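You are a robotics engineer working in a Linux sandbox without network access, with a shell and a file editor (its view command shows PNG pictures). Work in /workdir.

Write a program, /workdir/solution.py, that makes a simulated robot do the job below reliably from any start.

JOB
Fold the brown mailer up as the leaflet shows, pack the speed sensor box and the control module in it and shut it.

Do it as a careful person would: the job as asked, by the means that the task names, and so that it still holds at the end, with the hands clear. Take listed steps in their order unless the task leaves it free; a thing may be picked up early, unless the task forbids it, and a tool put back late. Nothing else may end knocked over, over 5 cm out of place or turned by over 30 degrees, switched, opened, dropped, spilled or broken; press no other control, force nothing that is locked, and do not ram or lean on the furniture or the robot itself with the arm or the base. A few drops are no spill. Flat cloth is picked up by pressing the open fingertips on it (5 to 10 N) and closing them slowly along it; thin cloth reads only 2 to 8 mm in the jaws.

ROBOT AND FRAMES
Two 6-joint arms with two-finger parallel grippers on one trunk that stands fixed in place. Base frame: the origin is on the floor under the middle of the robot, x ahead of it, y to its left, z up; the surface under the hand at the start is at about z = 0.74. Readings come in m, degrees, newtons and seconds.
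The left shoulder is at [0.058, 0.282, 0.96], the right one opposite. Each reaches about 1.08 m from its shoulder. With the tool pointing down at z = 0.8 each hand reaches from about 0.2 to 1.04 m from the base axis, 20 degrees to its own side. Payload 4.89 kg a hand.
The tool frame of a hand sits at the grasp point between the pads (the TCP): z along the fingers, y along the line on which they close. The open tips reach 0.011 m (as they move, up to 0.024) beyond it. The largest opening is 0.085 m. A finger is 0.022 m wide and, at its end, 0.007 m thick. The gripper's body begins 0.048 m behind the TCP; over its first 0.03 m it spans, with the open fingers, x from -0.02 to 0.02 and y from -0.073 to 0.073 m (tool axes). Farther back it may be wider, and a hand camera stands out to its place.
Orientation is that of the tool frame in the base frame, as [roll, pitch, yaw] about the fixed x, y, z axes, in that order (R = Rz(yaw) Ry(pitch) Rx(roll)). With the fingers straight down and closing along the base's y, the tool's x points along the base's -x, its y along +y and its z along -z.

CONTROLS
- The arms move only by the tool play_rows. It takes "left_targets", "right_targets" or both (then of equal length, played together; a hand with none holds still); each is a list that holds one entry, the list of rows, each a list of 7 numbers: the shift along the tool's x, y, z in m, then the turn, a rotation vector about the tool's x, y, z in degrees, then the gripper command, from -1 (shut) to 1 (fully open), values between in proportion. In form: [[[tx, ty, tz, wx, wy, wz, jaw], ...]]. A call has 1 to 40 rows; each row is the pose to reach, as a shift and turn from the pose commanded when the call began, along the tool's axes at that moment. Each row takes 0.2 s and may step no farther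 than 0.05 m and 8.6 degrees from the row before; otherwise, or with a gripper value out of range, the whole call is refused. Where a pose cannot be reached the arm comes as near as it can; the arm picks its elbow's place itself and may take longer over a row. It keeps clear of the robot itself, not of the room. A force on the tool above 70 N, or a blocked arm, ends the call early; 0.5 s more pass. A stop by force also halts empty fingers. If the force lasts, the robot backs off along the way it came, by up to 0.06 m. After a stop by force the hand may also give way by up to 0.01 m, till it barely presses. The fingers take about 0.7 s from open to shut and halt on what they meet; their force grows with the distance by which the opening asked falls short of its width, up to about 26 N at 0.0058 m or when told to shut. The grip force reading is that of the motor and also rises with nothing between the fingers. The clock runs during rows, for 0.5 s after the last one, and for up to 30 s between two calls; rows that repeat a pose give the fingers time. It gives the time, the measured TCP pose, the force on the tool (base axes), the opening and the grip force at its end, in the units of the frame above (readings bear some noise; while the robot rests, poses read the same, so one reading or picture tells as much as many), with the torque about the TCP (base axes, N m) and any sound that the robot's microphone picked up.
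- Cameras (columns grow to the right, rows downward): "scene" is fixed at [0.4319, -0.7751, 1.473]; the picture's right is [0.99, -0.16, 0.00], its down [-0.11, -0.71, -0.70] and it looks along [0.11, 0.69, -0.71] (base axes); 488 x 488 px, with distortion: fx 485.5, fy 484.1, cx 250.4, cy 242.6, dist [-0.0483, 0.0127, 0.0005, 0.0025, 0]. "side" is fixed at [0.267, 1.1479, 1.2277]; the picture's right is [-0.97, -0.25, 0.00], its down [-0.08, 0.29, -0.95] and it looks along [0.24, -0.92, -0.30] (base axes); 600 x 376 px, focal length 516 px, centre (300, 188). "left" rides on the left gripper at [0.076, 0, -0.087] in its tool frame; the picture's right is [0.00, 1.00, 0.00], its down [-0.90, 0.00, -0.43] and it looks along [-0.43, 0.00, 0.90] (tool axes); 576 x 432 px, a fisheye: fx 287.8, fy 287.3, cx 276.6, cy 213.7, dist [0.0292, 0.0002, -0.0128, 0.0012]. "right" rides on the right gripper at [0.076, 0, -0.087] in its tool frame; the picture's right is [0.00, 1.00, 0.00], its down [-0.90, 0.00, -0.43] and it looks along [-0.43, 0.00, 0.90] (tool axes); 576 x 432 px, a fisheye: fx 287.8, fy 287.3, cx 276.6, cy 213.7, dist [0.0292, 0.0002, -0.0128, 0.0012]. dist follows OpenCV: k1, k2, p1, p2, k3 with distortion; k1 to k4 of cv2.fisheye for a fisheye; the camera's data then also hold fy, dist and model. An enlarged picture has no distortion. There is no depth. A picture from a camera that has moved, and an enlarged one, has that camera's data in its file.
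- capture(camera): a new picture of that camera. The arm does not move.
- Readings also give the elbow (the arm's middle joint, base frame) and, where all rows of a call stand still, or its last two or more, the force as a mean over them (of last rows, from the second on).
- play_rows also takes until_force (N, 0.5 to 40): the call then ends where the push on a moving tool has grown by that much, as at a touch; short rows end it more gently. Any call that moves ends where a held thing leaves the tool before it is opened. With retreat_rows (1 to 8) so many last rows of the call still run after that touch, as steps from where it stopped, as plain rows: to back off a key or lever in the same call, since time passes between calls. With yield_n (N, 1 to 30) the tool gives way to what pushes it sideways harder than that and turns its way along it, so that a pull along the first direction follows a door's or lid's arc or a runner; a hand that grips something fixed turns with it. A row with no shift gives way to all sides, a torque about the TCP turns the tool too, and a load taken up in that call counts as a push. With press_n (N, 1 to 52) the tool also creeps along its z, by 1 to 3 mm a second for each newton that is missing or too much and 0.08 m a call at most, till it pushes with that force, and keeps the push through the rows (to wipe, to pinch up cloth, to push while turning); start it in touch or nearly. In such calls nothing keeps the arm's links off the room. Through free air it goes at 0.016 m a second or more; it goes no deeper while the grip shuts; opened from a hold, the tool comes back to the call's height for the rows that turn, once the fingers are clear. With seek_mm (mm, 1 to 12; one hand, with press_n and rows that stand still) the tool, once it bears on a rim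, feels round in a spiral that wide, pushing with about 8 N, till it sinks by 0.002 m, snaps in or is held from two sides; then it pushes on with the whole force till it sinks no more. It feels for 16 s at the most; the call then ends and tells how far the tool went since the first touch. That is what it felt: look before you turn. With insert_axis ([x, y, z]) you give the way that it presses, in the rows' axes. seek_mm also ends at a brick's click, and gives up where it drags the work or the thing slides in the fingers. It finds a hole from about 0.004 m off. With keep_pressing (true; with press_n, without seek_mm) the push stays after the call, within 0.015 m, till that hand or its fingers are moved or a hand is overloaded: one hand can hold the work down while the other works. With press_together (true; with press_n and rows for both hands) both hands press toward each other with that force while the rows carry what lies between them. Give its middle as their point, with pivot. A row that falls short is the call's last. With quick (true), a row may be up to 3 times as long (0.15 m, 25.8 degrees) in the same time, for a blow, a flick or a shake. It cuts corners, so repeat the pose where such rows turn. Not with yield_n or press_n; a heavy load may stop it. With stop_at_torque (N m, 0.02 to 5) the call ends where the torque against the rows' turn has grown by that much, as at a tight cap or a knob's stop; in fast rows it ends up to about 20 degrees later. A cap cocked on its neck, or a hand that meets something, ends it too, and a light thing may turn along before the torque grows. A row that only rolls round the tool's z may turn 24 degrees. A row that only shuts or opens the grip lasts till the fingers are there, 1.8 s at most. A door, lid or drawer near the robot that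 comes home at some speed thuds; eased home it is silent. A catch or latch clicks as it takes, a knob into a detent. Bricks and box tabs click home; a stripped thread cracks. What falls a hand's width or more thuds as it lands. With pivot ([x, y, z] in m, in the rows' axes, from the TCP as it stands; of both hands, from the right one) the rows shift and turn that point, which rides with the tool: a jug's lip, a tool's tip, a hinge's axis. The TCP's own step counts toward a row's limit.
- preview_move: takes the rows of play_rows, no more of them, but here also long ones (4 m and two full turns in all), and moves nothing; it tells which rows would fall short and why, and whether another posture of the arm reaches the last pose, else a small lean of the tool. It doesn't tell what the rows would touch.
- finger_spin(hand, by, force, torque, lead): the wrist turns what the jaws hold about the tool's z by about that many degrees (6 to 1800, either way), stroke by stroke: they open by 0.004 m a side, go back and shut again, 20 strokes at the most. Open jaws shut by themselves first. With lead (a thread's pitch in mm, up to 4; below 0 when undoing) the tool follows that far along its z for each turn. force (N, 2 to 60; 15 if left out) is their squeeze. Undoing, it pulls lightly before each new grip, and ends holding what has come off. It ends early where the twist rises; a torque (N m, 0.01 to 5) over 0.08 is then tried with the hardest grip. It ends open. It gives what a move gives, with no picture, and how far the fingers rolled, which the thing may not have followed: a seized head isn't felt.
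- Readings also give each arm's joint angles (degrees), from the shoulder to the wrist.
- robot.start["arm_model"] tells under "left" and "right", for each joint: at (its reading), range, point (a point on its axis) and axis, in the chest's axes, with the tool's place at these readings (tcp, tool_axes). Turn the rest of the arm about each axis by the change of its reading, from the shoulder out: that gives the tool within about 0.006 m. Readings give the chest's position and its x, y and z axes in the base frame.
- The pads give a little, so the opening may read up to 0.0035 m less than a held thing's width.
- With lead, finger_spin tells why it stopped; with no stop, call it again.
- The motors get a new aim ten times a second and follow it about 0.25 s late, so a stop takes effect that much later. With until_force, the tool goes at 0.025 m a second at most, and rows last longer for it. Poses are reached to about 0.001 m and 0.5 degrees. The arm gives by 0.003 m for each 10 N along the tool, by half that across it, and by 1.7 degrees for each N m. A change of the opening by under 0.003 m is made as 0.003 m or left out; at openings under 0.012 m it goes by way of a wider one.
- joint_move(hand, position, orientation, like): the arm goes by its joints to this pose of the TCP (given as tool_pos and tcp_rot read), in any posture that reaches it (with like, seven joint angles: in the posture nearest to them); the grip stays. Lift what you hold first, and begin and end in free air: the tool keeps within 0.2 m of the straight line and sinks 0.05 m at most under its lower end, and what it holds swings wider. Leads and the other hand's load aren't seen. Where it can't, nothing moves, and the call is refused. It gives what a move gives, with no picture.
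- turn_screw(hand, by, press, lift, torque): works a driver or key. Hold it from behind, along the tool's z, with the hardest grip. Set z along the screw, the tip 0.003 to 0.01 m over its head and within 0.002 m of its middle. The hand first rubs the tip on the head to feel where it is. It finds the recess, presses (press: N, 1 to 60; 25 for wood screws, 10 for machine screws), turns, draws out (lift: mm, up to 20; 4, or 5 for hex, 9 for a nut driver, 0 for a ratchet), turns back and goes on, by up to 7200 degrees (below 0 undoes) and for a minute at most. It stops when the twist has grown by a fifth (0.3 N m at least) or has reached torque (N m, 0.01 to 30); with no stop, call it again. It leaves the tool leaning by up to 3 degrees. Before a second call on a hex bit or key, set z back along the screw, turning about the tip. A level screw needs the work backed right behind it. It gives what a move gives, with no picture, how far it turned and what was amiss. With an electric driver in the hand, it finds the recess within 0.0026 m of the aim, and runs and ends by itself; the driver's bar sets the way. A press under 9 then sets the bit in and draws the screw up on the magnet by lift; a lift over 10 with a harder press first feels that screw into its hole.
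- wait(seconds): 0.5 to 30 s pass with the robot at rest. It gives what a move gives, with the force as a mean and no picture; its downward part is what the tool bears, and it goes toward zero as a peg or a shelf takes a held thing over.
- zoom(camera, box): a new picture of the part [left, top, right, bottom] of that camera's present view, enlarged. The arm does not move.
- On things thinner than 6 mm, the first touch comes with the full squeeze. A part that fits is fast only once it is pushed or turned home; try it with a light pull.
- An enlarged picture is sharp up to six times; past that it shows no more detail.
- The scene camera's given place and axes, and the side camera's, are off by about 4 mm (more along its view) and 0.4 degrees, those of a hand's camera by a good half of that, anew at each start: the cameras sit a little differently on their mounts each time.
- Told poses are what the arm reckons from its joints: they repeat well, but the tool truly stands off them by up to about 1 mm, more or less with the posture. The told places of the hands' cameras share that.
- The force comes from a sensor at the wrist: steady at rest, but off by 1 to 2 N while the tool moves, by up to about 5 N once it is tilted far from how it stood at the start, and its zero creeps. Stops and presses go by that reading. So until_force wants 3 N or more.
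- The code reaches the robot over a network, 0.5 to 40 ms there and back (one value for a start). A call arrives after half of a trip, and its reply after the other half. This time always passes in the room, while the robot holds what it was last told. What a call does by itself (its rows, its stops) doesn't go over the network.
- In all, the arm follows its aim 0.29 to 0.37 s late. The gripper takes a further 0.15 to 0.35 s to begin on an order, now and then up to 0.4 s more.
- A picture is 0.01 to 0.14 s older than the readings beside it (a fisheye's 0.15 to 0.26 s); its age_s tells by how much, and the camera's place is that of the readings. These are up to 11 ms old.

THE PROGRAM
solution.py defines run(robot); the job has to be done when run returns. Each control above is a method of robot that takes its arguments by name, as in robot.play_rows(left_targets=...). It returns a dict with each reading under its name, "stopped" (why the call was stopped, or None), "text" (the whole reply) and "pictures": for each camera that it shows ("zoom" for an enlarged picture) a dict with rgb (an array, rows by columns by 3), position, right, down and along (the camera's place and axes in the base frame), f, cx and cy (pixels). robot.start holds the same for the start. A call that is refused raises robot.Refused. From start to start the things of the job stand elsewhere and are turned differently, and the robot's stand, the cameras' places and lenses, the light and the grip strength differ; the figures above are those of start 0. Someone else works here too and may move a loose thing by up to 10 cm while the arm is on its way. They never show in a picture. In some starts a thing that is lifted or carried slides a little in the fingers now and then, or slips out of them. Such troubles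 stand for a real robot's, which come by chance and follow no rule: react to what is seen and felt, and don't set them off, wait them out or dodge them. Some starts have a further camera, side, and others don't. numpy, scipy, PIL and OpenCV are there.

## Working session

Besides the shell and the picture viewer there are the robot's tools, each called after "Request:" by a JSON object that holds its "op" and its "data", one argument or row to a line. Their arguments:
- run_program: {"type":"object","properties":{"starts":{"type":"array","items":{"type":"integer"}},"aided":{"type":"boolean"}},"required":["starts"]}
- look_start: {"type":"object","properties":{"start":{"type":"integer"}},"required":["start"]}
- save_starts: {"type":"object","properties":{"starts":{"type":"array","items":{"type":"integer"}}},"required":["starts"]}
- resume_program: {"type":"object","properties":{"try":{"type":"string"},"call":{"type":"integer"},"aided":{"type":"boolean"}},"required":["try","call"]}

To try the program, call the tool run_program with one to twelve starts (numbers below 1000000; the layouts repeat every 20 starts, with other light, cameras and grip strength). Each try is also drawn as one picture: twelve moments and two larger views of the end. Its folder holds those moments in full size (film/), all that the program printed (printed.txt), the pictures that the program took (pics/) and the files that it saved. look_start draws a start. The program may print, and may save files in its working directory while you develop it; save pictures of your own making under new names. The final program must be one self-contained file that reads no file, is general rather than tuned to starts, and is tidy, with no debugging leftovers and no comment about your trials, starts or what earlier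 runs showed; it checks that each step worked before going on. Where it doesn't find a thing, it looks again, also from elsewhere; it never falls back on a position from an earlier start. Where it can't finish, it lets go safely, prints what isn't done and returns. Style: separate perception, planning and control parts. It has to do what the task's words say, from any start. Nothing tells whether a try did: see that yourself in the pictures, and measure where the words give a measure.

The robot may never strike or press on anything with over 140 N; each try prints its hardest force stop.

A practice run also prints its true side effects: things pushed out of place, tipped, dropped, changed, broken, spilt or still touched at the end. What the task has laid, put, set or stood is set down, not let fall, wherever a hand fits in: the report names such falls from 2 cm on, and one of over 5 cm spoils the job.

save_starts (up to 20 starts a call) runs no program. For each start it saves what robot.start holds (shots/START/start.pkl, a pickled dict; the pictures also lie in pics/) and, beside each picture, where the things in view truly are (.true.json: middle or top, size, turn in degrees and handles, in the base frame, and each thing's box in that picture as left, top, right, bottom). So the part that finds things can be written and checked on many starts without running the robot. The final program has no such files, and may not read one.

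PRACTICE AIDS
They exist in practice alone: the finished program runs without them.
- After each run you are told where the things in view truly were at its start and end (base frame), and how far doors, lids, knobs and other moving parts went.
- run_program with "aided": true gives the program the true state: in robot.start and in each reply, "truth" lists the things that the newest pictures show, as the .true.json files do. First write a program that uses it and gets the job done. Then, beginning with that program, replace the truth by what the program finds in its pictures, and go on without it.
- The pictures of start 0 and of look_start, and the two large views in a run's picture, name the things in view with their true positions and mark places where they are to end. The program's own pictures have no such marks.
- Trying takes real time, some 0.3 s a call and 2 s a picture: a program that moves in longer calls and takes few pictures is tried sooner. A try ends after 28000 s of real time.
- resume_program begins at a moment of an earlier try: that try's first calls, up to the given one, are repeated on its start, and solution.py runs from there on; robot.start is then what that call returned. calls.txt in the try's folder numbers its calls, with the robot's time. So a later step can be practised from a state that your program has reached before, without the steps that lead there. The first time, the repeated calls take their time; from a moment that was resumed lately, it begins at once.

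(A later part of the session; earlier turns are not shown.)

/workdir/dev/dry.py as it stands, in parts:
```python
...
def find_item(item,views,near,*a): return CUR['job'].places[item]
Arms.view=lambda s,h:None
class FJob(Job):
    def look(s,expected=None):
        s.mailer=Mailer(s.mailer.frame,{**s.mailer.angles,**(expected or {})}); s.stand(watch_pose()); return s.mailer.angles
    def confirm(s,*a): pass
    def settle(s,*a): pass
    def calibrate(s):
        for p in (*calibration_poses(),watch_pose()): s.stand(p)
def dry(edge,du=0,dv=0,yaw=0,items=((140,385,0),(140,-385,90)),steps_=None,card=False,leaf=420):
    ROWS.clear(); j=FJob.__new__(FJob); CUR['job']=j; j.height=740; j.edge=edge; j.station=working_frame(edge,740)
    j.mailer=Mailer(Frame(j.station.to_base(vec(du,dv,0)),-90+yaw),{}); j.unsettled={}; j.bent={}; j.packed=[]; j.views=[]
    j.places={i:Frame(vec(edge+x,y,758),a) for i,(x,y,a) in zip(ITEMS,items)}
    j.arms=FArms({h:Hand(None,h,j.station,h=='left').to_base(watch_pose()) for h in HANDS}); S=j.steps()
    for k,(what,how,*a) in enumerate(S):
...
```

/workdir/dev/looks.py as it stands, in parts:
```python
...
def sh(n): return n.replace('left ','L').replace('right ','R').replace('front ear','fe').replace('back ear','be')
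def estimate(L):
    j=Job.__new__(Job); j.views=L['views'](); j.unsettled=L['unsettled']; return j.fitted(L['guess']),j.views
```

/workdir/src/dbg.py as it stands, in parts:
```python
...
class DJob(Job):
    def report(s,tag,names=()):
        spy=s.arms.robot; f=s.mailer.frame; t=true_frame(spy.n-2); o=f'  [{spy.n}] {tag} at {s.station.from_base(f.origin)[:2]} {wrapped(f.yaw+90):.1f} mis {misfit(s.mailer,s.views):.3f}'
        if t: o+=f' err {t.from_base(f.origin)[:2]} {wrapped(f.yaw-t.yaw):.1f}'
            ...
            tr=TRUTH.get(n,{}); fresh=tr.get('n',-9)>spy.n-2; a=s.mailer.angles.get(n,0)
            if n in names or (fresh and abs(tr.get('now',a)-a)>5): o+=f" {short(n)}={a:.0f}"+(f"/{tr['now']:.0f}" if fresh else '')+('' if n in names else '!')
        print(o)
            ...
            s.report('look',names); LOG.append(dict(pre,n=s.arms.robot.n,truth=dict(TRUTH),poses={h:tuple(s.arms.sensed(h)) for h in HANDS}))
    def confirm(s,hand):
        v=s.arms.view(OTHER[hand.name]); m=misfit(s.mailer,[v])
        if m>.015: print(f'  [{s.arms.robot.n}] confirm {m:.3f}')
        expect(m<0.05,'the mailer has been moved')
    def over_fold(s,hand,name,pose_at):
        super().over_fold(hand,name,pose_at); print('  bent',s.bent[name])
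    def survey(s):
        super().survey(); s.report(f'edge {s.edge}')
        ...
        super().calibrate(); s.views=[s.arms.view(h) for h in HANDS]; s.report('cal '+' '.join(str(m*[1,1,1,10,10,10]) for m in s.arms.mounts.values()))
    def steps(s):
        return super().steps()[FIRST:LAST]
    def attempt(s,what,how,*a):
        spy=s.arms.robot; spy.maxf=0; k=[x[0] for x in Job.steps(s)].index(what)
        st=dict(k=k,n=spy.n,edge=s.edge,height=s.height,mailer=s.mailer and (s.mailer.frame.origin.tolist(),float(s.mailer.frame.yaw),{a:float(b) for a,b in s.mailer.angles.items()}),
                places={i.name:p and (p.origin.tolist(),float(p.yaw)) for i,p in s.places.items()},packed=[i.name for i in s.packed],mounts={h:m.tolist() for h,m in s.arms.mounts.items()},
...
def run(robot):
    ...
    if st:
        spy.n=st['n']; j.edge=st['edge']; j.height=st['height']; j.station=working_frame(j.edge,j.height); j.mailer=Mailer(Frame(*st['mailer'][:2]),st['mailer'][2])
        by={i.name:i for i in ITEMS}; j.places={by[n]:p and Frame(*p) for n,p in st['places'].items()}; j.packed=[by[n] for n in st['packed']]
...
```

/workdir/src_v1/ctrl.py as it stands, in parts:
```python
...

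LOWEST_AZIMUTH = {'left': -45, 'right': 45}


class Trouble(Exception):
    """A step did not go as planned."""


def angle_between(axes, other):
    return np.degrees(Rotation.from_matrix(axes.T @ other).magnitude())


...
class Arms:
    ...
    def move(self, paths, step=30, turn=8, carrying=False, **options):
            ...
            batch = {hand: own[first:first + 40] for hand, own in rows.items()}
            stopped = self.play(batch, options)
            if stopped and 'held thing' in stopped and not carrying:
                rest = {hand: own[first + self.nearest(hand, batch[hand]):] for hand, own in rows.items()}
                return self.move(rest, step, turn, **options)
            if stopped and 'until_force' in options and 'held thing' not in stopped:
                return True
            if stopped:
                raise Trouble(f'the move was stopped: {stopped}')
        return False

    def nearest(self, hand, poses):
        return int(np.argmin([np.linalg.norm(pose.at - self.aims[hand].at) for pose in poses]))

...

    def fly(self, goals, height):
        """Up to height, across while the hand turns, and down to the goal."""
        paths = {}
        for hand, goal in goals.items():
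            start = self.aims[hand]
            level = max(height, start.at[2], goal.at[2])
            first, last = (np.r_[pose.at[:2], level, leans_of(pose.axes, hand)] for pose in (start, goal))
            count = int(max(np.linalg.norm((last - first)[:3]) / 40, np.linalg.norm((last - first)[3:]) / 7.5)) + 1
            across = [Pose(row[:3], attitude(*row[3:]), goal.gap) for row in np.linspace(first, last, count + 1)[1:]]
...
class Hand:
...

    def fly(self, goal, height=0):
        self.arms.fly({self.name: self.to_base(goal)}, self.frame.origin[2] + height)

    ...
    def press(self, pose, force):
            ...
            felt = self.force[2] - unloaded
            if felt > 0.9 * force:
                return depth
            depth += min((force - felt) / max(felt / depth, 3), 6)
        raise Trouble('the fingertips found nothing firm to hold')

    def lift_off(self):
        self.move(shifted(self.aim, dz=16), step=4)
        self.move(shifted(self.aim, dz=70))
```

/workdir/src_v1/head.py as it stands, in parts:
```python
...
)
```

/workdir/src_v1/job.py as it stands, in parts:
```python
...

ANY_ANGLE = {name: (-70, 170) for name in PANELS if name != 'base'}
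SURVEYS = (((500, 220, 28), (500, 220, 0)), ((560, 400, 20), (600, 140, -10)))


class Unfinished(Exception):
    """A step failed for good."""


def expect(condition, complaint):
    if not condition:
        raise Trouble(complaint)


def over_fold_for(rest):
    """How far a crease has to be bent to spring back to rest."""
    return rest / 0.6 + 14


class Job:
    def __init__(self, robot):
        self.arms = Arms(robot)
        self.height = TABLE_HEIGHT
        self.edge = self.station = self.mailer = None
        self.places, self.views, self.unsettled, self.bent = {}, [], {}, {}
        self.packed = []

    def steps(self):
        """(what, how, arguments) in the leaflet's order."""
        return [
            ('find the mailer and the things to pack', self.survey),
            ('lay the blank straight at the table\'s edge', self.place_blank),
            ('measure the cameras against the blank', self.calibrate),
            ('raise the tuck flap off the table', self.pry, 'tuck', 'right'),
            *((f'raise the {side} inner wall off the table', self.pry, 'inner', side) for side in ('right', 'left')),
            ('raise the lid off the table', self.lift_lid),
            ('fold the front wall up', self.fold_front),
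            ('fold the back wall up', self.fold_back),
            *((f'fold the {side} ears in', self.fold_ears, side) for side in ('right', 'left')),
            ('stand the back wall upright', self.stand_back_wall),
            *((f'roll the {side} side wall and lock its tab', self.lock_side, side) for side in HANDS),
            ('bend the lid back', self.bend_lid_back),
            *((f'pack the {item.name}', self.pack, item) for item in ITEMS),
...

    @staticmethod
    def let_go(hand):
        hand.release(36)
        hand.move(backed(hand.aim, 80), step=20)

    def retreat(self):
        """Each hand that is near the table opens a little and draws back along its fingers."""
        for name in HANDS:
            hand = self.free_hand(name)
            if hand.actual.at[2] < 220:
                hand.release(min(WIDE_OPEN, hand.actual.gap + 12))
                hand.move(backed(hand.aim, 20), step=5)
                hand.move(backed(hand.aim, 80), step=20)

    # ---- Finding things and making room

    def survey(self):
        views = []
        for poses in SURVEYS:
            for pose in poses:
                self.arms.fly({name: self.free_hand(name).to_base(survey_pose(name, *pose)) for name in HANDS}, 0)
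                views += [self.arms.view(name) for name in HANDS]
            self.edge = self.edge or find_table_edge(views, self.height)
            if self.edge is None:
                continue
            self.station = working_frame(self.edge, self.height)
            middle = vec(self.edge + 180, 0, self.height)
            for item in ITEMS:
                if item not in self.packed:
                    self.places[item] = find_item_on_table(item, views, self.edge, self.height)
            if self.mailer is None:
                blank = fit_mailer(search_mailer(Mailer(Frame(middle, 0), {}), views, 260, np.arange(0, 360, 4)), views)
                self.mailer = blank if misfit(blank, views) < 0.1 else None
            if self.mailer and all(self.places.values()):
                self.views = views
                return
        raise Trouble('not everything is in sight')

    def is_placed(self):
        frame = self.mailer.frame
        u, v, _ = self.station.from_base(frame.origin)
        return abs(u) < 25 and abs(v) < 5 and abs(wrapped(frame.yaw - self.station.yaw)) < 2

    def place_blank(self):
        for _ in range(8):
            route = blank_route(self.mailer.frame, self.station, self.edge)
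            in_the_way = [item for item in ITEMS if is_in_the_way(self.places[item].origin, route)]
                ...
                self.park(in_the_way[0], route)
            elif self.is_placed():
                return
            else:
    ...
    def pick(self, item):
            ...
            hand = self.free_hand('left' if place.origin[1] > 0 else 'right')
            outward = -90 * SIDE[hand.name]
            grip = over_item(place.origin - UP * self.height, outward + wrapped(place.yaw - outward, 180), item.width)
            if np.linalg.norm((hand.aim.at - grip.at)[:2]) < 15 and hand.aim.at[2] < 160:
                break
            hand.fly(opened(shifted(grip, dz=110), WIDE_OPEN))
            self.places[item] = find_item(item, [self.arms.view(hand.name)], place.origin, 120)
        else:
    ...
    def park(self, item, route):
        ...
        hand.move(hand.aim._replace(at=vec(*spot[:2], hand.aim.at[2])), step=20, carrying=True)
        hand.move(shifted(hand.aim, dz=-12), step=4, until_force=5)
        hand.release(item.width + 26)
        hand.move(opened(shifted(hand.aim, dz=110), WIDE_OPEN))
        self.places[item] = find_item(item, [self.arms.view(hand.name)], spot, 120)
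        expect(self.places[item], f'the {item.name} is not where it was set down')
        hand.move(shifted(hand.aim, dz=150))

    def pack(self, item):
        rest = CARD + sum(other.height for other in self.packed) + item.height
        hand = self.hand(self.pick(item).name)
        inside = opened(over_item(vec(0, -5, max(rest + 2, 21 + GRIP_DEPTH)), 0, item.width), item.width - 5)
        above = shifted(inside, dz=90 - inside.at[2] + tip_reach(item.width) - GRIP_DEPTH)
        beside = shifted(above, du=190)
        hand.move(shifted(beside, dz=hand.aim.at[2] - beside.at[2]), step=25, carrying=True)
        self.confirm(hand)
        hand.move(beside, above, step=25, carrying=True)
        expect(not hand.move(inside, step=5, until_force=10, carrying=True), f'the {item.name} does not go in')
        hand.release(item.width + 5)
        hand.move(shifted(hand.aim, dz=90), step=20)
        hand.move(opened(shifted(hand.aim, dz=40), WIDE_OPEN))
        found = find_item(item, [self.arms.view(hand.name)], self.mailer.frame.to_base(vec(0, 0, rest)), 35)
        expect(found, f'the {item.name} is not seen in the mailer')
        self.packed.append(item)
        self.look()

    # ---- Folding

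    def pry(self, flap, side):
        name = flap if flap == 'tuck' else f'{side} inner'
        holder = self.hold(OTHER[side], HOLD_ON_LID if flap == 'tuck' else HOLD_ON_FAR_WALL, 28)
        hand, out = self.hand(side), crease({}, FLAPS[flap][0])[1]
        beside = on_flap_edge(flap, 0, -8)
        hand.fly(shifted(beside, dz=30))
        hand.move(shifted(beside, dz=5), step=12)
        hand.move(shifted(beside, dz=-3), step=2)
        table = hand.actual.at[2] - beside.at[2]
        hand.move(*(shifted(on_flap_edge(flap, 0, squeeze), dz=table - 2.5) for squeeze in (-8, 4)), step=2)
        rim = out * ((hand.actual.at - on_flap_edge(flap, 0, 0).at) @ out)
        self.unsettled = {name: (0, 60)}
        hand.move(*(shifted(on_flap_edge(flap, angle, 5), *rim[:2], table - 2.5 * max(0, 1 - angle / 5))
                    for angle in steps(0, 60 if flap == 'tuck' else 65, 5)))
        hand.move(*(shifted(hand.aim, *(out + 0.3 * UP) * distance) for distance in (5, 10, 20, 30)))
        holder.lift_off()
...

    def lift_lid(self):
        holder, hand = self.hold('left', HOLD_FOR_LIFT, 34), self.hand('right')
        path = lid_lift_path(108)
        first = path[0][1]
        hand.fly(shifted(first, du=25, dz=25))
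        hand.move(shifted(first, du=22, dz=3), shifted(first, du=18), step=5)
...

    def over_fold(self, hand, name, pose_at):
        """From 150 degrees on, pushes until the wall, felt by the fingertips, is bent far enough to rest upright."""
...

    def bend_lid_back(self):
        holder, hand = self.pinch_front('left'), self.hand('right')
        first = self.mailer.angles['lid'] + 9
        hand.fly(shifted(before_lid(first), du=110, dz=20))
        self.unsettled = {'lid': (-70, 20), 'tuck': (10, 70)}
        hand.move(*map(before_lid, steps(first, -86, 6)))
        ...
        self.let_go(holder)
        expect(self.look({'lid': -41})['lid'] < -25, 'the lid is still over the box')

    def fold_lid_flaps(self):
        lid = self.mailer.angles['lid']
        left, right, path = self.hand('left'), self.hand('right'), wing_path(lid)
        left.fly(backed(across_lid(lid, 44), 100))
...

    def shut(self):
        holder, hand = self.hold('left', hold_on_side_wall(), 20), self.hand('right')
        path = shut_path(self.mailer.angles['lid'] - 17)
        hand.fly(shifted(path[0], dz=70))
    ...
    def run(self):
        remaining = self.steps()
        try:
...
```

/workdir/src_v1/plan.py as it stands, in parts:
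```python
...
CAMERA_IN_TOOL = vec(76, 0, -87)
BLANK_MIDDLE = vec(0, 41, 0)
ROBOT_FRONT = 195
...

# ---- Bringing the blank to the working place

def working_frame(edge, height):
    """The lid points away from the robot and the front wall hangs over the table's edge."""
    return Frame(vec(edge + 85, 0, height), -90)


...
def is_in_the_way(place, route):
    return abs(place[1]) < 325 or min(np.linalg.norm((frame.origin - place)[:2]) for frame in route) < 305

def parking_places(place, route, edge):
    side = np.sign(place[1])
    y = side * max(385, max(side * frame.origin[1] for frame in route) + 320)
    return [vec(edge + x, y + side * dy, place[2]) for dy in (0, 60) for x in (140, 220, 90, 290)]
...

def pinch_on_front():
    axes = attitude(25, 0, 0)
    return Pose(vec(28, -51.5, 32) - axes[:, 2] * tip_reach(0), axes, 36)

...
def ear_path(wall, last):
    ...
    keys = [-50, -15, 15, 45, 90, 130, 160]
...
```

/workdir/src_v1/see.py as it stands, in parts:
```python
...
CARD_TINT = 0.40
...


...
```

```bash
cd /workdir && python3 - <<'E'
s=open('src/plan.py').read()
s=s.replace("""    keys = [-50, -15, 15, 45, 90, 130, 160]
    leans = [(50, 20, -60), (48, 20, -55), (45, 18, -30), (45, 0, -30), (35, -20, -65), (33, -25, -90), (30, -30, -90)]
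""","""    keys = [-50, -20, 10, 40, 70, 100, 160]
    leans = [(41, 20, -150), (41, 15, -160), (41, 0, -175), (38, -18, -170), (33, -29, -145), (31, -30, -120), (28, -30, -105)]
""")
s=s.replace("pose = on_panel({wall: 90, name: angle}, name, 33, 0, axes)","pose = on_panel({wall: 90, name: angle}, name, 33, 0, axes)")
open('src/plan.py','w').write(s)
E
python3 - <<'E'
exec(open('/workdir/dev/kin.py').read())
P=ear_path('back',165)
for back in(74,82,91):
    a={'front':90,'back':back,'lid':1,'tuck':35,'right inner':25,'right front ear':-25}
    path_clear([(t,p,{**a,'right back ear':max(t,-27)}) for t,p in P],14,('right back ear','right outer','base'),f'back ear {back}')
    path_clear([(t,p,{**a,'right back ear':80,'right front ear':max(t,-27)}) for t,p in ear_path('front',160)],14,('right front ear','right outer','base'),f'front ear {back}')
    g=shifted(P[0][1],40,10,40); a['right back ear']=-27
    path_clear([(z,shifted(g,dz=z),a) for z in range(0,200,10)],25,(),' descent')
    path_clear([(i,p,a) for i,p in enumerate(rows_through(g,[P[0][1]],5,5))],14,(),' entry')
    e=[p for t,p in P if t>62][0]; a['right back ear']=80
    path_clear([(z,backed(e,z),a) for z in range(0,75,5)]+[(100+z,shifted(backed(e,70),dz=z),a) for z in range(0,100,10)],14,(),' exit')
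for back in(78,91):
    a={'front':90,'back':back,'lid':1,'tuck':35,'right front ear':82,'right back ear':82,'right outer':0}
    del a['right outer']
    def f(items,tag):
        w={}
        for lab,p in items:
            for k,d in card_clear(p,{n:v for n,v in fold(a).items() if n.split()[-1] not in('outer','top','inner','base')},14).items():
                if d<w.get(k,(99,))[0]: w[k]=d,lab
        print(tag,back,' '.join(f'{x}|{sh(y)}:{d:.0f}@{l}' for (x,y),(d,l) in w.items()))
    f(list(enumerate(side_path())),'side'); f(list(enumerate([on_ridge(28,15,82),on_ridge(38,13,70),on_ridge(38,0,50)])),'ridge')
# lid back
import itertools
for lid in (10,-5,-20,-40,-60,-86):
    R=[]
    for lu,lv,az in itertools.product((25,33,40,48),(-36,-25,-15,0,10),(-90,-135,-180)):
        point,out,normal=crease({**TRAY,'lid':lid},'lid'); p=touching(attitude(lu,lv,az),0,point+68*out+normal*1.5+vec(50,0,0),-normal)
        d=min([12]+[d for k,d in card_clear(p,fold({**TRAY,'lid':lid,'tuck':38}),12).items() if not(k[0] in('pad','fback') and k[1]=='lid')])
        R.append((-round(d),np.hypot(lu,lv*1.5),lu,lv,az))
    print(lid,[(-r[0],*r[2:]) for r in sorted(R)[:8]])
E
```

```text
back ear 74 knuckle|Rbe:5@-55 link|Rbe:7@-48 coupler|Rbe:8@-55 pad|back:13@-41
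front ear 74 knuckle|front:8@160 knuckle|Rfe:9@153 pad|front:9@160 link|front:9@160 link|Rfe:11@153 coupler|front:12@160 coupler|Rfe:12@160 fback|front:13@160
 descent pad|Rwing:-3@60 fback|Rwing:2@60 knuckle|Rwing:17@30 link|Rwing:18@30 pad|Rbe:23@0
 entry fback|Rbe:-4@7 pad|Rbe:3@4 knuckle|Rbe:5@11 link|Rbe:8@11 coupler|Rbe:8@11
 exit pad|Rbe:6@0 fback|Rbe:9@0 pad|Router:12@0
back ear 82 coupler|Rbe:5@-55 knuckle|Rbe:5@-55 link|Rbe:7@-41 coupler|Rwing:13@48 cam|Rwing:14@-55
front ear 82 knuckle|front:8@160 knuckle|Rfe:9@153 pad|front:9@160 link|front:9@160 link|Rfe:11@153 pad|Rbe:11@105 coupler|front:12@160 coupler|Rfe:12@160 fback|front:13@160
 descent fback|Rwing:15@60 pad|Rwing:15@70 pad|Rbe:22@0
 entry coupler|Rbe:5@11 knuckle|Rbe:5@11 fback|Rbe:5@6 pad|Rbe:9@4 link|Rbe:11@11 cam|Rwing:14@11
 exit pad|Rbe:6@0 fback|Rbe:9@0 pad|Router:12@0
back ear 91 coupler|Rwing:3@55 coupler|Rbe:3@-55 knuckle|Rbe:5@-55 link|Rbe:8@-34 pad|back:9@165 fback|back:13@165
front ear 91 pad|Rbe:5@105 knuckle|front:8@160 knuckle|Rfe:9@153 pad|front:9@160 block|tuck:9@132 link|front:9@160 fback|Rbe:10@111 link|Rfe:11@153 coupler|front:12@160 coupler|Rfe:12@160 fback|front:13@160
 descent pad|Rbe:23@0
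 entry coupler|Rbe:3@11 knuckle|Rbe:5@11 fback|Rbe:11@5
 exit pad|Rbe:7@0 fback|Rbe:10@0 pad|Router:12@0 coupler|Rwing:13@0
side 78 pad|table:2@0 pad|Rbe:-3@31 pad|Rfe:-1@36 fback|Rbe:4@35 fback|Rfe:4@36
ridge 78 knuckle|Rfe:-1@2 pad|Rfe:7@2 link|Rfe:-11@2 fback|Rfe:11@2 knuckle|Rbe:-11@2 pad|Rbe:-18@2 fback|Rbe:-10@2 link|Rbe:-6@2 pad|table:-2@2 link|front:12@2 pad|back:12@2 palm|Rfe:-2@2 coupler|Rfe:11@2 coupler|Rbe:11@2
side 91 pad|table:2@0 coupler|tuck:7@17 pad|Rbe:-6@32 pad|Rfe:-1@36 fback|Rbe:5@36 fback|Rfe:4@36 block|tuck:4@35
ridge 91 knuckle|Rfe:-1@2 pad|Rfe:7@2 link|Rfe:-11@2 fback|Rfe:11@2 knuckle|Rbe:-13@2 pad|Rbe:-23@2 fback|Rbe:-10@2 fback|back:14@1 pad|back:10@1 link|Rbe:-7@2 pad|table:-2@2 link|front:12@2 palm|Rfe:-2@2 coupler|Rfe:11@2 coupler|Rbe:11@2
10 [(-5, 48, -25, -180), (-6, 48, -36, -180), (-9, 48, -15, -180), (-10, 40, 0, -180), (-10, 40, -15, -180), (-10, 48, 0, -135), (-10, 40, -25, -180), (-10, 48, -36, -135)]
-5 [(12, 25, -36, -90), (12, 33, -36, -90), (12, 40, -36, -90), (11, 48, -36, -90), (4, 48, -36, -135), (2, 48, -25, -90), (1, 40, -25, -90), (0, 25, -25, -90)]
-20 [(12, 25, -25, -90), (12, 33, -25, -90), (12, 40, -25, -90), (12, 25, -36, -90), (12, 33, -36, -90), (12, 40, -36, -90), (12, 48, -36, -135), (12, 48, -36, -90)]
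-40 [(12, 25, 0, -90), (12, 25, -15, -90), (12, 33, -15, -90), (12, 25, -25, -180), (12, 25, -25, -135), (12, 25, -25, -90), (12, 40, -15, -90), (12, 33, -25, -180)]
-60 [(12, 25, 0, -135), (12, 25, 0, -90), (12, 25, 10, -90), (12, 33, 0, -90), (12, 25, -15, -180), (12, 25, -15, -135), (12, 25, -15, -90), (12, 33, 10, -90)]
-86 [(12, 25, 0, -180), (12, 25, 0, -135), (12, 25, 0, -90), (12, 25, 10, -180), (12, 25, 10, -135), (12, 25, 10, -90), (12, 33, 0, -180), (12, 33, 0, -135)]
```

```bash
cd /workdir && python3 - <<'E'
s=open('src/plan.py').read()
s=s.replace("""    leans = [(41, 20, -150), (41, 15, -160), (41, 0, -175), (38, -18, -170), (33, -29, -145), (31, -30, -120), (28, -30, -105)]
""","""    leans = [(41, 20, -150), (41, 15, -160), (42, 0, -178), (42, -20, -178), (36, -30, -150), (31, -30, -120), (28, -30, -105)]
""")
s=s.replace("for angle in steps(-55, last, 7):","for angle in steps(-68 if wall == 'back' else -55, last, 7):")
s=s.replace("axes = attitude(40, np.interp(angle, [-70, 10], [0, -36]), -90)","axes = attitude(28, np.interp(angle, [-70, -5], [0, -36]), -90)")
open('src/plan.py','w').write(s)
E
python3 - <<'E'
exec(open('/workdir/dev/kin.py').read())
P=ear_path('back',165)
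for back in(74,82,91):
    a={'front':90,'back':back,'lid':1,'tuck':35,'right inner':25,'right front ear':-25}
    path_clear([(t,p,{**a,'right back ear':max(t,-30)}) for t,p in P],14,('right back ear','right outer','base'),f'back ear {back}')
    g=shifted(P[0][1],70,20,35); a['right back ear']=-30
    path_clear([(z,shifted(g,dz=z),a) for z in range(0,200,10)],25,(),' descent')
    path_clear([(i,p,a) for i,p in enumerate(rows_through(g,[P[0][1]],5,5))],14,(),' entry')
for back,lid in((86,-3),(90,3),(91,6)):
    a={**TRAY,'back':back,'lid':lid,'tuck':38}; f=back-90+lid+9
    path_clear([(u,shifted(before_lid(f),du=u,dz=u*2/11),a) for u in range(0,120,10)],14,(),'lid entry')
path_clear([(t,before_lid(t),{**TRAY,'lid':min(t,2),'tuck':38}) for t in steps(10,-86,6)],14,('lid',),'lid path')
path_clear([(u,shifted(before_lid(-25),du=u,dz=u*2/11),{**TRAY,'lid':-36,'tuck':38}) for u in range(0,120,10)],14,(),'lid exit')
E
```

```text
back ear 74 knuckle|Rbe:3@-68 coupler|Rbe:3@-68 link|Rbe:7@-54 cam|lid:13@-68 cam|Rwing:13@-68 pad|back:13@-41 coupler|Rwing:13@-68 link|Rwing:14@-68
 descent pad|Rwing:23@70
 entry fback|Rbe:2@10 knuckle|Rbe:3@16 coupler|Rbe:3@16 pad|Rbe:6@8 link|Rbe:8@16 cam|lid:13@16 cam|Rwing:13@16 coupler|Rwing:13@16 link|Rwing:14@16
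back ear 82 coupler|Rbe:1@-68 knuckle|Rbe:3@-68 link|Rbe:7@-47 cam|Rwing:12@-68
 descent 
 entry coupler|Rbe:1@16 knuckle|Rbe:3@16 fback|Rbe:7@9 pad|Rbe:11@7 cam|Rwing:12@16 link|Rbe:13@16
back ear 91 coupler|Rbe:2@-61 knuckle|Rbe:3@-68 link|Rbe:7@-34 coupler|Rwing:9@55 pad|back:9@165 fback|back:13@165
 descent 
 entry knuckle|Rbe:3@16 coupler|Rbe:4@16 fback|Rbe:13@8
lid entry 
lid entry pad|Rwing:11@60 coupler|tuck:11@30 pad|lid:11@20 knuckle|tuck:14@30
lid entry coupler|tuck:6@20 pad|Rwing:9@60 knuckle|tuck:9@30 pad|lid:10@20 link|tuck:11@10 palm|tuck:12@0 fback|Rwing:13@60 fback|lid:14@10
lid path coupler|tuck:7@4 link|tuck:10@4 knuckle|tuck:11@4 palm|tuck:12@4
lid exit pad|lid:14@0
```

```bash
cd /workdir && python3 - <<'E'
def sub(f,*pairs):
    s=open(f).read()
    for a,b in pairs:
        assert s.count(a)==1,(f,a,s.count(a)); s=s.replace(a,b)
    open(f,'w').write(s)
sub('src/plan.py',
("BLANK_MIDDLE = vec(0, 41, 0)","BLANK_MIDDLE = vec(0, 20, 0)"),
('''# ---- Bringing the blank to the working place

def working_frame(edge, height):
    """The lid points away from the robot and the front wall hangs over the table's edge."""
    return Frame(vec(edge + 85, 0, height), -90)
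''','''# ---- Where the mailer is worked on

def station_at_edge(edge, height):
    """The lid points away from the robot and the front wall hangs over the table's edge."""
    return Frame(vec(edge + 85, 0, height), -90)


def station_for_back(edge, height):
    """Turned so that the right hand reaches behind the lid and the left arm keeps clear of its shoulder."""
    return Frame(vec(edge + 85, 0, height), -108)


def station_for_tray(edge, height):
    """Far enough from the shoulders for hands that lean outward."""
    return Frame(vec(max(edge + 75, 425), 0, height), -90)


def lies_at(frame, station, slack=1):
    u, v, _ = station.from_base(frame.origin) / slack
    return abs(u) < 20 and abs(v) < 5 and abs(wrapped(frame.yaw - station.yaw)) < 2.5 * slack
'''),
("for frame in route) < 305","for frame in route) < 320"),
("for frame in route) + 320)","for frame in route) + 335)"),
('''def pinch_on_front():
    axes = attitude(25, 0, 0)
    return Pose(vec(28, -51.5, 32) - axes[:, 2] * tip_reach(0), axes, 36)''',
'''def pinch_on_front(tip_height):
    axes = attitude(25, 0, 0)
    return Pose(vec(28, -51.5, tip_height) - axes[:, 2] * tip_reach(0), axes, 62)'''),
)
sub('src/ctrl.py',
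('''    """A step did not go as planned."""
''','''    """A step did not go as planned."""


class Slipped(Trouble):
    """What was carried has left the fingers."""
'''),
('''            stopped = self.play(batch, options)
            if stopped and 'held thing' in stopped and not carrying:
                rest = {hand: own[first + self.nearest(hand, batch[hand]):] for hand, own in rows.items()}
                return self.move(rest, step, turn, **options)
            if stopped and 'until_force' in options and 'held thing' not in stopped:
                return True
            if stopped:
                raise Trouble(f'the move was stopped: {stopped}')
''','''            stopped = self.play(batch, options)
            if not stopped:
                continue
            if 'held thing' in stopped:
                if carrying:
                    raise Slipped('it slipped from the fingers')
                rest = {hand: own[first + self.nearest(hand, batch[hand]):] for hand, own in rows.items()}
                return self.move(rest, step, turn, **options)
            if 'until_force' in options and 'fell short' not in stopped:
                return True
            raise Trouble(f'a move ended early ({stopped})')
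'''),
('''    def fly(self, goals, height):
        """Up to height, across while the hand turns, and down to the goal."""
        paths = {}
        for hand, goal in goals.items():
            start = self.aims[hand]
            level = max(height, start.at[2], goal.at[2])
            first, last = (np.r_[pose.at[:2], level, leans_of(pose.axes, hand)] for pose in (start, goal))
''','''    def fly(self, goals, height):
        """Up to height at least, across while the hand turns, and down to the goal."""
        paths = {}
        for hand, goal in goals.items():
            start = self.aims[hand]
            first, last = (np.r_[pose.at[:2], max(height, pose.at[2]), leans_of(pose.axes, hand)] for pose in (start, goal))
'''),
("    def fly(self, goal, height=0):\n","    def fly(self, goal, height=CRUISE):\n"),
("LOWEST_AZIMUTH = {'left': -45, 'right': 45}\n","LOWEST_AZIMUTH = {'left': -45, 'right': 45}\nCRUISE = 270\n"),
('''            if felt > 0.9 * force:
                return depth
            depth += min((force - felt) / max(felt / depth, 3), 6)
        raise Trouble('the fingertips found nothing firm to hold')
''','''            if felt > 0.9 * force:
                break
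            depth += np.clip((force - felt) / max(felt / depth, 3), 1, 6)
        if felt < 0.6 * force:
            raise Trouble('the fingertips found nothing firm to hold')
        return depth
'''),
)
E
python3 - <<'E'
s=open('/workdir/src/job.py').read()
a=s.index('ANY_ANGLE ='); b=s.index('    def retreat(self):')
s=s[:a]+'''SURVEYS = (((500, 220, 28), (500, 220, 0)), ((560, 400, 20), (600, 140, -10)))
ANY_CREASE = {name: (-60, 130) for name in PANELS if name != 'base'}
GOOD_FIT = 0.03


class Unfinished(Exception):
    """A step failed for good."""


def expect(condition, complaint):
    if not condition:
        raise Trouble(complaint)


class Job:
    def __init__(self, robot):
        self.arms = Arms(robot)
        self.height = TABLE_HEIGHT
        self.edge = self.station = self.mailer = None
        self.places, self.views, self.unsettled, self.packed = {}, [], {}, []
        self.doubt = 0

    def agenda(self):
        """(what, how, arguments) in the leaflet's order."""
        return [
            ('find the mailer and the things to pack', self.survey),
            ("lay the blank straight at the table's edge", self.place_blank),
            ('measure the cameras against the blank', self.calibrate),
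            ('raise the tuck flap off the table', self.pry, 'tuck', 'right'),
            *((f'raise the {side} inner wall off the table', self.pry, 'inner', side) for side in ('right', 'left')),
            ('raise the lid off the table', self.lift_lid),
            ('fold the front wall up', self.fold_front),
            ('fold the back wall up', self.fold_back),
            *((f'fold the {side} ears in', self.fold_ears, side) for side in ('right', 'left')),
            *((f'roll the {side} side wall and lock its tab', self.lock_side, side) for side in HANDS),
            ('bend the lid back', self.bend_lid_back),
            *((f'pack the {item.name}', self.pack, item) for item in ITEMS),
            ('fold the wings and the tuck flap', self.fold_lid_flaps),
            ('shut the lid', self.shut),
        ]

    # ---- Hands and eyes

    def hand(self, name, frame=None):
        """A hand in the mailer's frame, or in a frame where the mailer is to be."""
        return Hand(self.arms, name, frame or self.mailer.frame, name == 'left')

    def free_hand(self, name):
        """A hand in the table's frame."""
        return Hand(self.arms, name, Frame(UP * self.height, 0), False)

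    def stand(self, pose):
        """The hands go to a pose at the station and to its mirror image."""
        self.arms.fly({name: self.hand(name, self.station).to_base(pose) for name in HANDS}, self.height + CRUISE)

    def views_from(self, pose):
        self.stand(pose)
        return [self.arms.view(name) for name in HANDS]

    def look(self, expected=None):
        """Both hands stand back and the model is fitted afresh, with the creases that were worked on."""
        self.views = self.views_from(watch_pose())
        guess = Mailer(self.mailer.frame, {**self.mailer.angles, **(expected or {})})
        mailer = recognise_mailer(guess, self.views, self.unsettled)
        self.doubt = misfit(mailer, self.views)
        expect(self.doubt < 0.1, 'the mailer does not look as it should')
        self.mailer, self.unsettled = mailer, {}
        return mailer.angles

    def confirm(self, hand):
        """Before hand touches the mailer, the other hand checks that it still lies where it did."""
        expect(misfit(self.mailer, [self.arms.view(OTHER[hand.name])]) < self.doubt + 0.04, 'the mailer has been moved')

    def hold(self, name, pose, force):
        hand = self.hand(name)
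        hand.fly(shifted(pose, dz=50))
        self.confirm(hand)
        hand.press(pose, force)
        return hand

    def pinch_front(self, name, station):
        """Takes the front wall and slides the mailer to station, where the other hand looks how it came to lie."""
        hand, pose = self.hand(name), pinch_on_front(48 if self.packed else 32)
        hand.fly(backed(pose, 70))
        self.confirm(hand)
        hand.move(pose, step=12)
        expect(1 < hand.close() < 6, 'the front wall is not between the fingers')
        self.station = station
        self.unsettled = {'front': (60, 100), 'back': (35, 100)}
        self.mailer = Mailer(self.mailer.frame, {**self.mailer.angles, 'front': 90})
        if not lies_at(self.mailer.frame, station, 2):
            hand = self.hand(name, station)
            hand.move(opened(pose, 0), step=10, turn=3, carrying=True)
            self.mailer = Mailer(station, self.mailer.angles)
            self.hand(OTHER[name], station).fly(watch_pose())
        views = [self.arms.view(OTHER[name])]
        self.mailer = fit_folds(self.mailer, views, {'back': self.unsettled['back']})
        expect(misfit(self.mailer, views) < self.doubt + 0.04, 'the mailer did not follow the fingers')
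        return hand

    def hold_tray(self, name):
        return self.pinch_front(name, station_for_tray(self.edge, self.height))

    @staticmethod
    def let_go(hand):
        hand.release(44)
        hand.move(backed(hand.aim, 80), step=20)

    def bring(self, station, slack):
        """If the mailer lies off station, it is slid there by its front wall."""
        if not lies_at(self.mailer.frame, station, slack):
            self.let_go(self.pinch_front('left', station))
            self.look()

'''+s[b:]
def sub(a,b):
    global s
    assert s.count(a)==1,(a,s.count(a)); s=s.replace(a,b)
sub('''                hand.release(min(WIDE_OPEN, hand.actual.gap + 12))
                hand.move(backed(hand.aim, 20), step=5)
                hand.move(backed(hand.aim, 80), step=20)
''','''                hand.release(min(WIDE_OPEN, hand.actual.gap + 12))
                try:
                    hand.move(backed(hand.aim, 20), step=5)
                    hand.move(backed(hand.aim, 60), step=20)
                except Trouble:
                    hand.move(shifted(hand.aim, 0.1 * (500 - hand.aim.at[0]), dz=60), step=10)
''')
sub("self.station = working_frame(self.edge, self.height)","self.station = self.station or station_at_edge(self.edge, self.height)")
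sub('''    def is_placed(self):
        frame = self.mailer.frame
        u, v, _ = self.station.from_base(frame.origin)
        return abs(u) < 25 and abs(v) < 5 and abs(wrapped(frame.yaw - self.station.yaw)) < 2

    def place_blank(self):
        for _ in range(8):
''','''    def place_blank(self, slack=1):
        for _ in range(10):
''')
sub('''            elif self.is_placed():
''','''            elif lies_at(self.mailer.frame, self.station, slack):
''')
sub("self.arms.fly({name: self.free_hand(name).to_base(survey_pose(name, *pose)) for name in HANDS}, 0)","self.arms.fly({name: self.free_hand(name).to_base(survey_pose(name, *pose)) for name in HANDS},\n                              self.height + CRUISE)")
sub('''            outward = -90 * SIDE[hand.name]
            grip = over_item(place.origin - UP * self.height, outward + wrapped(place.yaw - outward, 180), item.width)
''','''            easy = -135 * SIDE[hand.name]
            grip = over_item(place.origin - UP * self.height, easy + wrapped(place.yaw - easy, 180), item.width)
''')
sub('''            hand.fly(opened(shifted(grip, dz=110), WIDE_OPEN))
''','''            hand.fly(opened(shifted(grip, dz=110), WIDE_OPEN))
''')
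a=s.index('    def pack(self, item):'); b=s.index('    # ---- Folding')
s=s[:a]+'''    def pack(self, item):
        self.bring(station_for_tray(self.edge, self.height), 8)
        top = CARD + sum(other.height for other in self.packed) + item.height
        hand = self.hand(self.pick(item).name)
        inside, above, beside = packing_poses(item, top)
        try:
            self.put_in(hand, item, inside, above, beside)
        except Slipped:
            print(f'The {item.name} slipped from the fingers.')
            hand.move(shifted(hand.aim, dz=40), step=10)
        hand.fly(opened(shifted(above, dz=55), WIDE_OPEN), 0 if abs(hand.aim.at[0]) < 20 else CRUISE)
        found = find_item(item, [self.arms.view(hand.name)], self.mailer.frame.to_base(UP * top), 45)
        expect(found, f'the {item.name} is not in the mailer')
        self.packed.append(item)
        self.look()

    def put_in(self, hand, item, inside, above, beside):
        """Carries the item low to the mailer and over its side. If it can't go in, it is set down beside it."""
        low = shifted(beside, dz=hand.aim.at[2] - beside.at[2])
        hand.move(low, step=25, carrying=True)
        try:
            self.confirm(hand)
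        except Trouble:
            self.set_down(hand, item)
            raise
        hand.move(beside, above, step=25, carrying=True)
        hand.move(inside, step=5, until_force=10, carrying=True)
        if hand.actual.at[2] > inside.at[2] + 12:
            hand.move(above, beside, low, step=20, carrying=True)
            self.set_down(hand, item)
            raise Trouble(f'the {item.name} does not go in')
        hand.release(item.width + 5)
        hand.move(opened(above, item.width + 5), step=20)

'''+s[b:]
sub('''        hand.move(shifted(hand.aim, dz=-12), step=4, until_force=5)
        hand.release(item.width + 26)
        hand.move(opened(shifted(hand.aim, dz=110), WIDE_OPEN))
        self.places[item] = find_item(item, [self.arms.view(hand.name)], spot, 120)
        expect(self.places[item], f'the {item.name} is not where it was set down')
        hand.move(shifted(hand.aim, dz=150))
''','''        self.set_down(hand, item)

    def set_down(self, hand, item):
        hand.move(shifted(hand.aim, dz=-12), step=4, until_force=5)
        spot = vec(*hand.to_base(hand.aim).at[:2], self.height + item.height)
        hand.release(item.width + 26)
        hand.move(opened(shifted(hand.aim, dz=110), WIDE_OPEN))
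        self.places[item] = find_item(item, [self.arms.view(hand.name)], spot, 120)
        expect(self.places[item], f'the {item.name} is not where it was set down')
        hand.move(shifted(hand.aim, dz=CRUISE - hand.aim.at[2]))
''')
sub('''        name = flap if flap == 'tuck' else f'{side} inner'
''','''        name = flap if flap == 'tuck' else f'{side} inner'
        if self.mailer.angles.get(name, 0) > 14:
            return
        self.place_blank(slack=2.5)
''')
sub("hand.fly(shifted(beside, dz=30))","hand.fly(shifted(beside, dz=30), 150)")
sub('''    def lift_lid(self):
''','''    def lift_lid(self):
        if self.mailer.angles.get('back', 0) > 35:
            return
        self.place_blank(slack=2.5)
''')
a=s.index('    def over_fold(self'); b=s.index('    def bend_lid_back(self)')
s=s[:a]+'''    @staticmethod
    def over_fold(hand, name, pose_at):
        """From 140 degrees on, pushes until the wall, felt by the fingertips, is bent far enough to rest upright."""
        told = 140
        for _ in range(6):
            lacking = OVER_FOLD - wall_angle_at(name, opened(hand.actual, 0))
            if lacking < 1.5 or told >= 185:
                break
            further = min(told + min(15, 1.1 * lacking), 185)
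            hand.move(*map(pose_at, steps(told, further, 1.5)[1:]))
            told = further
        hand.move(*map(pose_at, steps(told, 108, 5)))
        return lacking < 8

    def fold_front(self):
        first = self.mailer.angles.get('front', 0) - 15
        if first < 0:
            self.place_blank(slack=2)
        elif first > 50:
            self.bring(self.station, 3)
        holder, hand, first = self.hold('left', HOLD_ON_BASE, 42), self.hand('right'), max(first, 0)
        hand.fly(shifted(on_front(first), dv=-10, dz=30))
        hand.move(shifted(on_front(first), dv=-8), on_front(first), step=5)
        self.unsettled = {'front': (0, 120), 'left front ear': (-60, 10), 'right front ear': (-60, 10)}
        hand.move(*map(on_front, steps(first, 140, 4)))
        bent = self.over_fold(hand, 'front', on_front)
        hand.move(*map(on_front, steps(108, 75, 5)))
        hand.move(shifted(hand.aim, dv=-10, dz=60))
        holder.lift_off()
        angles = self.look({'front': 85, 'left front ear': -30, 'right front ear': -30})
        expect(bent and angles['front'] > 65, 'the front wall does not stay up')

    def fold_back(self):
        self.bring(station_for_back(self.edge, self.height), 2)
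        holder, hand = self.hold('left', HOLD_ON_SIDE_FLAP, 44), self.hand('right')
        first = min(self.mailer.angles['back'] - 8, 75)
        hand.fly(shifted(on_back(first), 220, 30, 20))
        hand.move(shifted(on_back(first), 60, 40, 10), on_back(first))
        self.unsettled = {'back': (40, 120), 'front': (60, 100), 'left back ear': (-60, 10), 'right back ear': (-60, 10)}
        hand.move(*map(on_back, np.r_[steps(first, 88, 4), steps(90, 108, 2), steps(112, 140, 4)]))
        bent = self.over_fold(hand, 'back', on_back)
        hand.move(shifted(hand.aim, dv=70, dz=10))
        holder.lift_off()
        angles = self.look({'back': 88, 'lid': 0, 'left back ear': -27, 'right back ear': -27})
        expect(bent and angles['back'] > 68, 'the back wall does not stay up')

    def fold_ears(self, side):
        holder, hand = self.hold_tray(OTHER[side]), self.hand(side)
        names = [f'{side} back ear', f'{side} front ear']
        self.unsettled.update({name: (-40, 100) for name in names})
        for wall, last, entry in (('back', 165, (70, 20, 35)), ('front', 160, (0, -10, 40))):
            path = ear_path(wall, last)
            hand.fly(shifted(path[0][1], *entry), 190)
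            hand.move(*(pose for _, pose in path), step=15)
            hand.move(*(pose for angle, pose in path[::-1] if angle > 62))
            hand.move(backed(hand.aim, 70))
        self.let_go(holder)
        angles = self.look({'back': 78, 'front': 86, **dict.fromkeys(names, 82)})
        expect(min(angles[name] for name in names) > 55, 'an ear still stands out')

    def stand_back_wall(self, hand):
        first = self.mailer.angles['back'] - 15
        hand.fly(shifted(behind_lid(first), du=150))
        hand.move(*map(behind_lid, steps(first, 98, 5)))
        hand.move(behind_lid(78), shifted(behind_lid(78), du=150))

    def lock_side(self, side):
        if self.mailer.angles.get(f'{side} outer', 0) > 82:
            return
        holder, hand = self.hold_tray(OTHER[side]), self.hand(side)
        if self.mailer.angles['back'] < 84:
            self.stand_back_wall(hand)
        path, clicks = side_path(), self.arms.clicks
        hand.fly(shifted(path[0], du=20, dz=40), 170)
        hand.move(shifted(path[0], du=15, dz=6), step=15)
        hand.move(path[0], step=5)
        self.unsettled.update({f'{side} outer': (0, 95), f'{side} top': (0, 100), f'{side} inner': (10, 110)})
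        hand.move(*path, step=15)
        hand.move(on_ridge(28, 15, 82), on_ridge(38, 13, 70), step=8, turn=5)
        hand.move(on_ridge(38, 13, 54), step=3)
        hand.close()
        hand.move(on_ridge(38, 0, 46), step=2)
        for height in steps(44, 38, 2):
            if self.arms.clicks > clicks or hand.force[2] > 52:
                break
            hand.move(on_ridge(38, 0, height), step=2)
        hand.move(on_ridge(38, 0, 62), step=4)
        hand.release(30)
        hand.move(backed(hand.aim, 90))
        self.let_go(holder)
        locked = {name: angle for name, angle in TRAY.items() if name.startswith(side)}
        expect(self.look({'back': 88, 'front': 90, **locked})[f'{side} outer'] > 82, 'the side wall sprang open')

'''+s[b:]
sub('''        holder, hand = self.pinch_front('left'), self.hand('right')
        first = self.mailer.angles['lid'] + 9
''','''        holder, hand = self.hold_tray('left'), self.hand('right')
        first = self.mailer.angles['back'] - 90 + self.mailer.angles['lid'] + 10
''')
sub("self.unsettled = {'lid': (-70, 20), 'tuck': (10, 70)}","self.unsettled = {'lid': (-70, 20)}")
sub("self.look({'lid': -41})","self.look({**TRAY, 'lid': -41})")
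sub('''    def fold_lid_flaps(self):
''','''    def fold_lid_flaps(self):
        self.bring(station_for_tray(self.edge, self.height), 8)
''')
sub('''    def shut(self):
''','''    def shut(self):
        self.bring(station_for_tray(self.edge, self.height), 8)
''')
sub("remaining = self.steps()","remaining = self.agenda()")
sub('''GOOD_FIT = 0.03
''','''OVER_FOLD = 160
''')
sub('''ANY_CREASE = {name: (-60, 130) for name in PANELS if name != 'base'}
''','')
open('/workdir/src/job.py','w').write(s)

s=open('/workdir/src/see.py').read()
s+='''

def fit_folds(mailer, views, spans):
    """The mailer fitted to the views, with the creases that may lie anywhere in their spans."""
    mailer = fit_mailer(mailer, views, list(spans))
    return fit_mailer(scan_creases(mailer, views, spans), views, list(spans)) if spans else mailer


def recognise_mailer(guess, views, spans):
    """As fit_folds; where that explains the views badly, the mailer is sought farther off, then with all creases free."""
    def better(*options):
        return min(options, key=lambda option: misfit(option, views))

    mailer = fit_folds(guess, views, spans)
    for reach, yaws in ((160, np.arange(-45, 46, 3)), (260, np.arange(0, 360, 4))):
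        if misfit(mailer, views) > GOOD_FIT:
            mailer = better(mailer, fit_folds(search_mailer(guess, views, reach, yaws), views, spans))
    if misfit(mailer, views) > 2 * GOOD_FIT:
        mailer = better(mailer, fit_folds(mailer, views, {name: (-60, 130) for name in PANELS if name != 'base'}))
    return mailer
'''
s=s.replace("CARD_TINT = 0.40\n","CARD_TINT = 0.40\nGOOD_FIT = 0.025\n")
open('/workdir/src/see.py','w').write(s)
s=open('/workdir/src/plan.py').read()
s+='''

def packing_poses(item, top):
    """The hand with an item: in the mailer, as deep as the knuckles allow; above it; and out beside it."""
    inside = opened(over_item(vec(0, -5, max(top + 2, 21 + GRIP_DEPTH)), 0, item.width), item.width - 5)
    above = opened(over_item(vec(0, -5, 72 + item.height), 0, item.width), item.width - 5)
    return inside, above, shifted(above, du=190)
'''
open('/workdir/src/plan.py','w').write(s)

s=open('/workdir/src/dbg.py').read()
a=s.index("    def confirm(s,hand):"); b=s.index("    def survey(s):")
s=s[:a]+'''    def confirm(s,hand):
        v=s.arms.view(OTHER[hand.name]); m=misfit(s.mailer,[v])
        if m>s.doubt+.012: print(f'  [{s.arms.robot.n}] confirm {m:.3f}')
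        expect(m<s.doubt+0.04,'the mailer has been moved')
    def pinch_front(s,name,station):
        h=super().pinch_front(name,station); s.report('pinch',['back'],False); return h
'''+s[b:]
s=s.replace("def report(s,tag,names=()):","def report(s,tag,names=(),mis=True):").replace("""mis {misfit(s.mailer,s.views):.3f}'""","""'+(f'mis {misfit(s.mailer,s.views):.3f}' if mis else '')""").replace("{wrapped(f.yaw+90):.1f} '","{wrapped(f.yaw-s.station.yaw):.1f} '")
s=s.replace("def steps(s):\n        return super().steps()","def agenda(s):\n        return super().agenda()").replace("Job.steps(s)","Job.agenda(s)")
s=s.replace("st=dict(k=k,","st=dict(station=s.station and (s.station.origin.tolist(),float(s.station.yaw)),doubt=float(s.doubt),k=k,").replace("j.station=working_frame(j.edge,j.height);","j.station=Frame(*st['station']) if 'station' in st else station_at_edge(j.edge,j.height); j.doubt=st.get('doubt',.005);")
s=s.replace("(fresh and abs(tr.get('now',a)-a)>5)","(fresh and abs(tr.get('now',a)-a)>(8 if n[-3:] in('top','ner','ear','ing') else 5))")
open('/workdir/src/dbg.py','w').write(s)

s=open('/workdir/dev/dry.py').read()
s=s.replace("working_frame","station_at_edge").replace("j.steps()","j.agenda()").replace("j.bent={}","j.doubt=0")
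s=s.replace("Arms.view=lambda s,h:None","Arms.view=lambda s,h:None\nfit_folds=lambda m,v,s:m\nmisfit=lambda m,v:0")
s=s.replace("    def settle(s,*a): pass\n","    def place_blank(s,slack=1): pass\n")
open('/workdir/dev/dry.py','w').write(s)
s=open('/workdir/dev/looks.py').read()
s=s[:s.index('def estimate')]+"def estimate(L):\n    V=L['views'](); return recognise_mailer(L['guess'],V,L['unsettled']),V\n"
open('/workdir/dev/looks.py','w').write(s)
E
./m.py && (python3 dev/dry.py "360,card=True" "260,0,-5" "260,20,-5,5" > /tmp/a & python3 dev/dry.py "460,0,12" "460,-20,12,-5" "460,20,12,5" "260,-20,-5,-5" "340" >/tmp/b; wait; cat /tmp/a /tmp/b)
```

```text
edge 360 du 0 dv 0 yaw 0 rows 2155
   4 raise the right inner wa l|r:19
   5 raise the left inner wal l|r:19
   7 fold the front wall up l|r:22
   9 fold the right ears in r.near:168 ~r.near:168
   10 fold the left ears in l.near:168 ~l.near:168
edge 260 du 0 dv -5 yaw 0 rows 2156
   7 fold the front wall up ~r.hand|beam:13 r.hand|beam:7
   9 fold the right ears in r.near:157 ~r.near:157
   10 fold the left ears in l.near:157 ~l.near:157
   13 bend the lid back ~r.near:179
edge 260 du 20 dv -5 yaw 5 rows 2153
   7 fold the front wall up ~r.hand|beam:16 r.hand|beam:9
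   9 fold the right ears in r.near:157 ~r.near:157
   10 fold the left ears in l.near:157 ~l.near:157
   13 bend the lid back ~r.near:179
edge 460 du 0 dv 12 yaw 0 rows 2155
   3 raise the tuck flap off  ~r.elbow:-0
edge 460 du -20 dv 12 yaw -5 rows 2152
   3 raise the tuck flap off  ~r.elbow:7
edge 460 du 20 dv 12 yaw 5 rows 2152
   3 raise the tuck flap off  ~r.elbow:19 ~r.IK:-1
edge 260 du -20 dv -5 yaw -5 rows 2154
   7 fold the front wall up ~r.hand|beam:9 r.hand|beam:2
   9 fold the right ears in r.near:157 ~r.near:157
   10 fold the left ears in l.near:157 ~l.near:157
   13 bend the lid back ~r.near:179
edge 340 du 0 dv 0 yaw 0 rows 2155
   9 fold the right ears in r.near:157 ~r.near:157
   10 fold the left ears in l.near:157 ~l.near:157
   13 bend the lid back ~r.near:179
```

```bash
cd /workdir && sed -i 's/max(edge + 75, 425)/max(edge + 75, 445)/' src/plan.py && sed -i 's/hand.fly(shifted(beside, dz=30), 150)/hand.fly(shifted(beside, dz=30), 90)/' src/job.py && ./m.py && (python3 dev/dry.py "360,card=True" "260,0,-5,leaf=380" > /tmp/a & python3 dev/dry.py "460,0,12,leaf=380" "460,-20,12,-5" "480,20,12,5" >/tmp/b; wait; cat /tmp/a /tmp/b)
```

```text
edge 360 du 0 dv 0 yaw 0 rows 2149
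   4 raise the right inner wa l|r:19
   5 raise the left inner wal l|r:19
   7 fold the front wall up l|r:22
   9 fold the right ears in r.near:178 ~r.near:178
   10 fold the left ears in l.near:178 ~l.near:178
edge 260 du 0 dv -5 yaw 0 rows 2153
   3 raise the tuck flap off  r.hand|leaf:7
   6 raise the lid off the ta r.hand|leaf:17
   7 fold the front wall up ~r.hand|beam:13 r.hand|beam:7
   9 fold the right ears in r.near:178 ~r.near:178
   10 fold the left ears in l.near:178 ~l.near:178
   16 fold the wings and the t ~r.hand|leaf:18 r.hand|leaf:19 l.hand|leaf:18
edge 460 du 0 dv 12 yaw 0 rows 2149
   3 raise the tuck flap off  ~r.hand|leaf:14 r.hand|leaf:-6 ~r.elbow:-0
   6 raise the lid off the ta ~r.hand|leaf:18 r.hand|leaf:3
edge 460 du -20 dv 12 yaw -5 rows 2146
   3 raise the tuck flap off  ~r.elbow:7
edge 480 du 20 dv 12 yaw 5 rows 2146
   3 raise the tuck flap off  ~r.elbow:11 ~r.IK:-16
```

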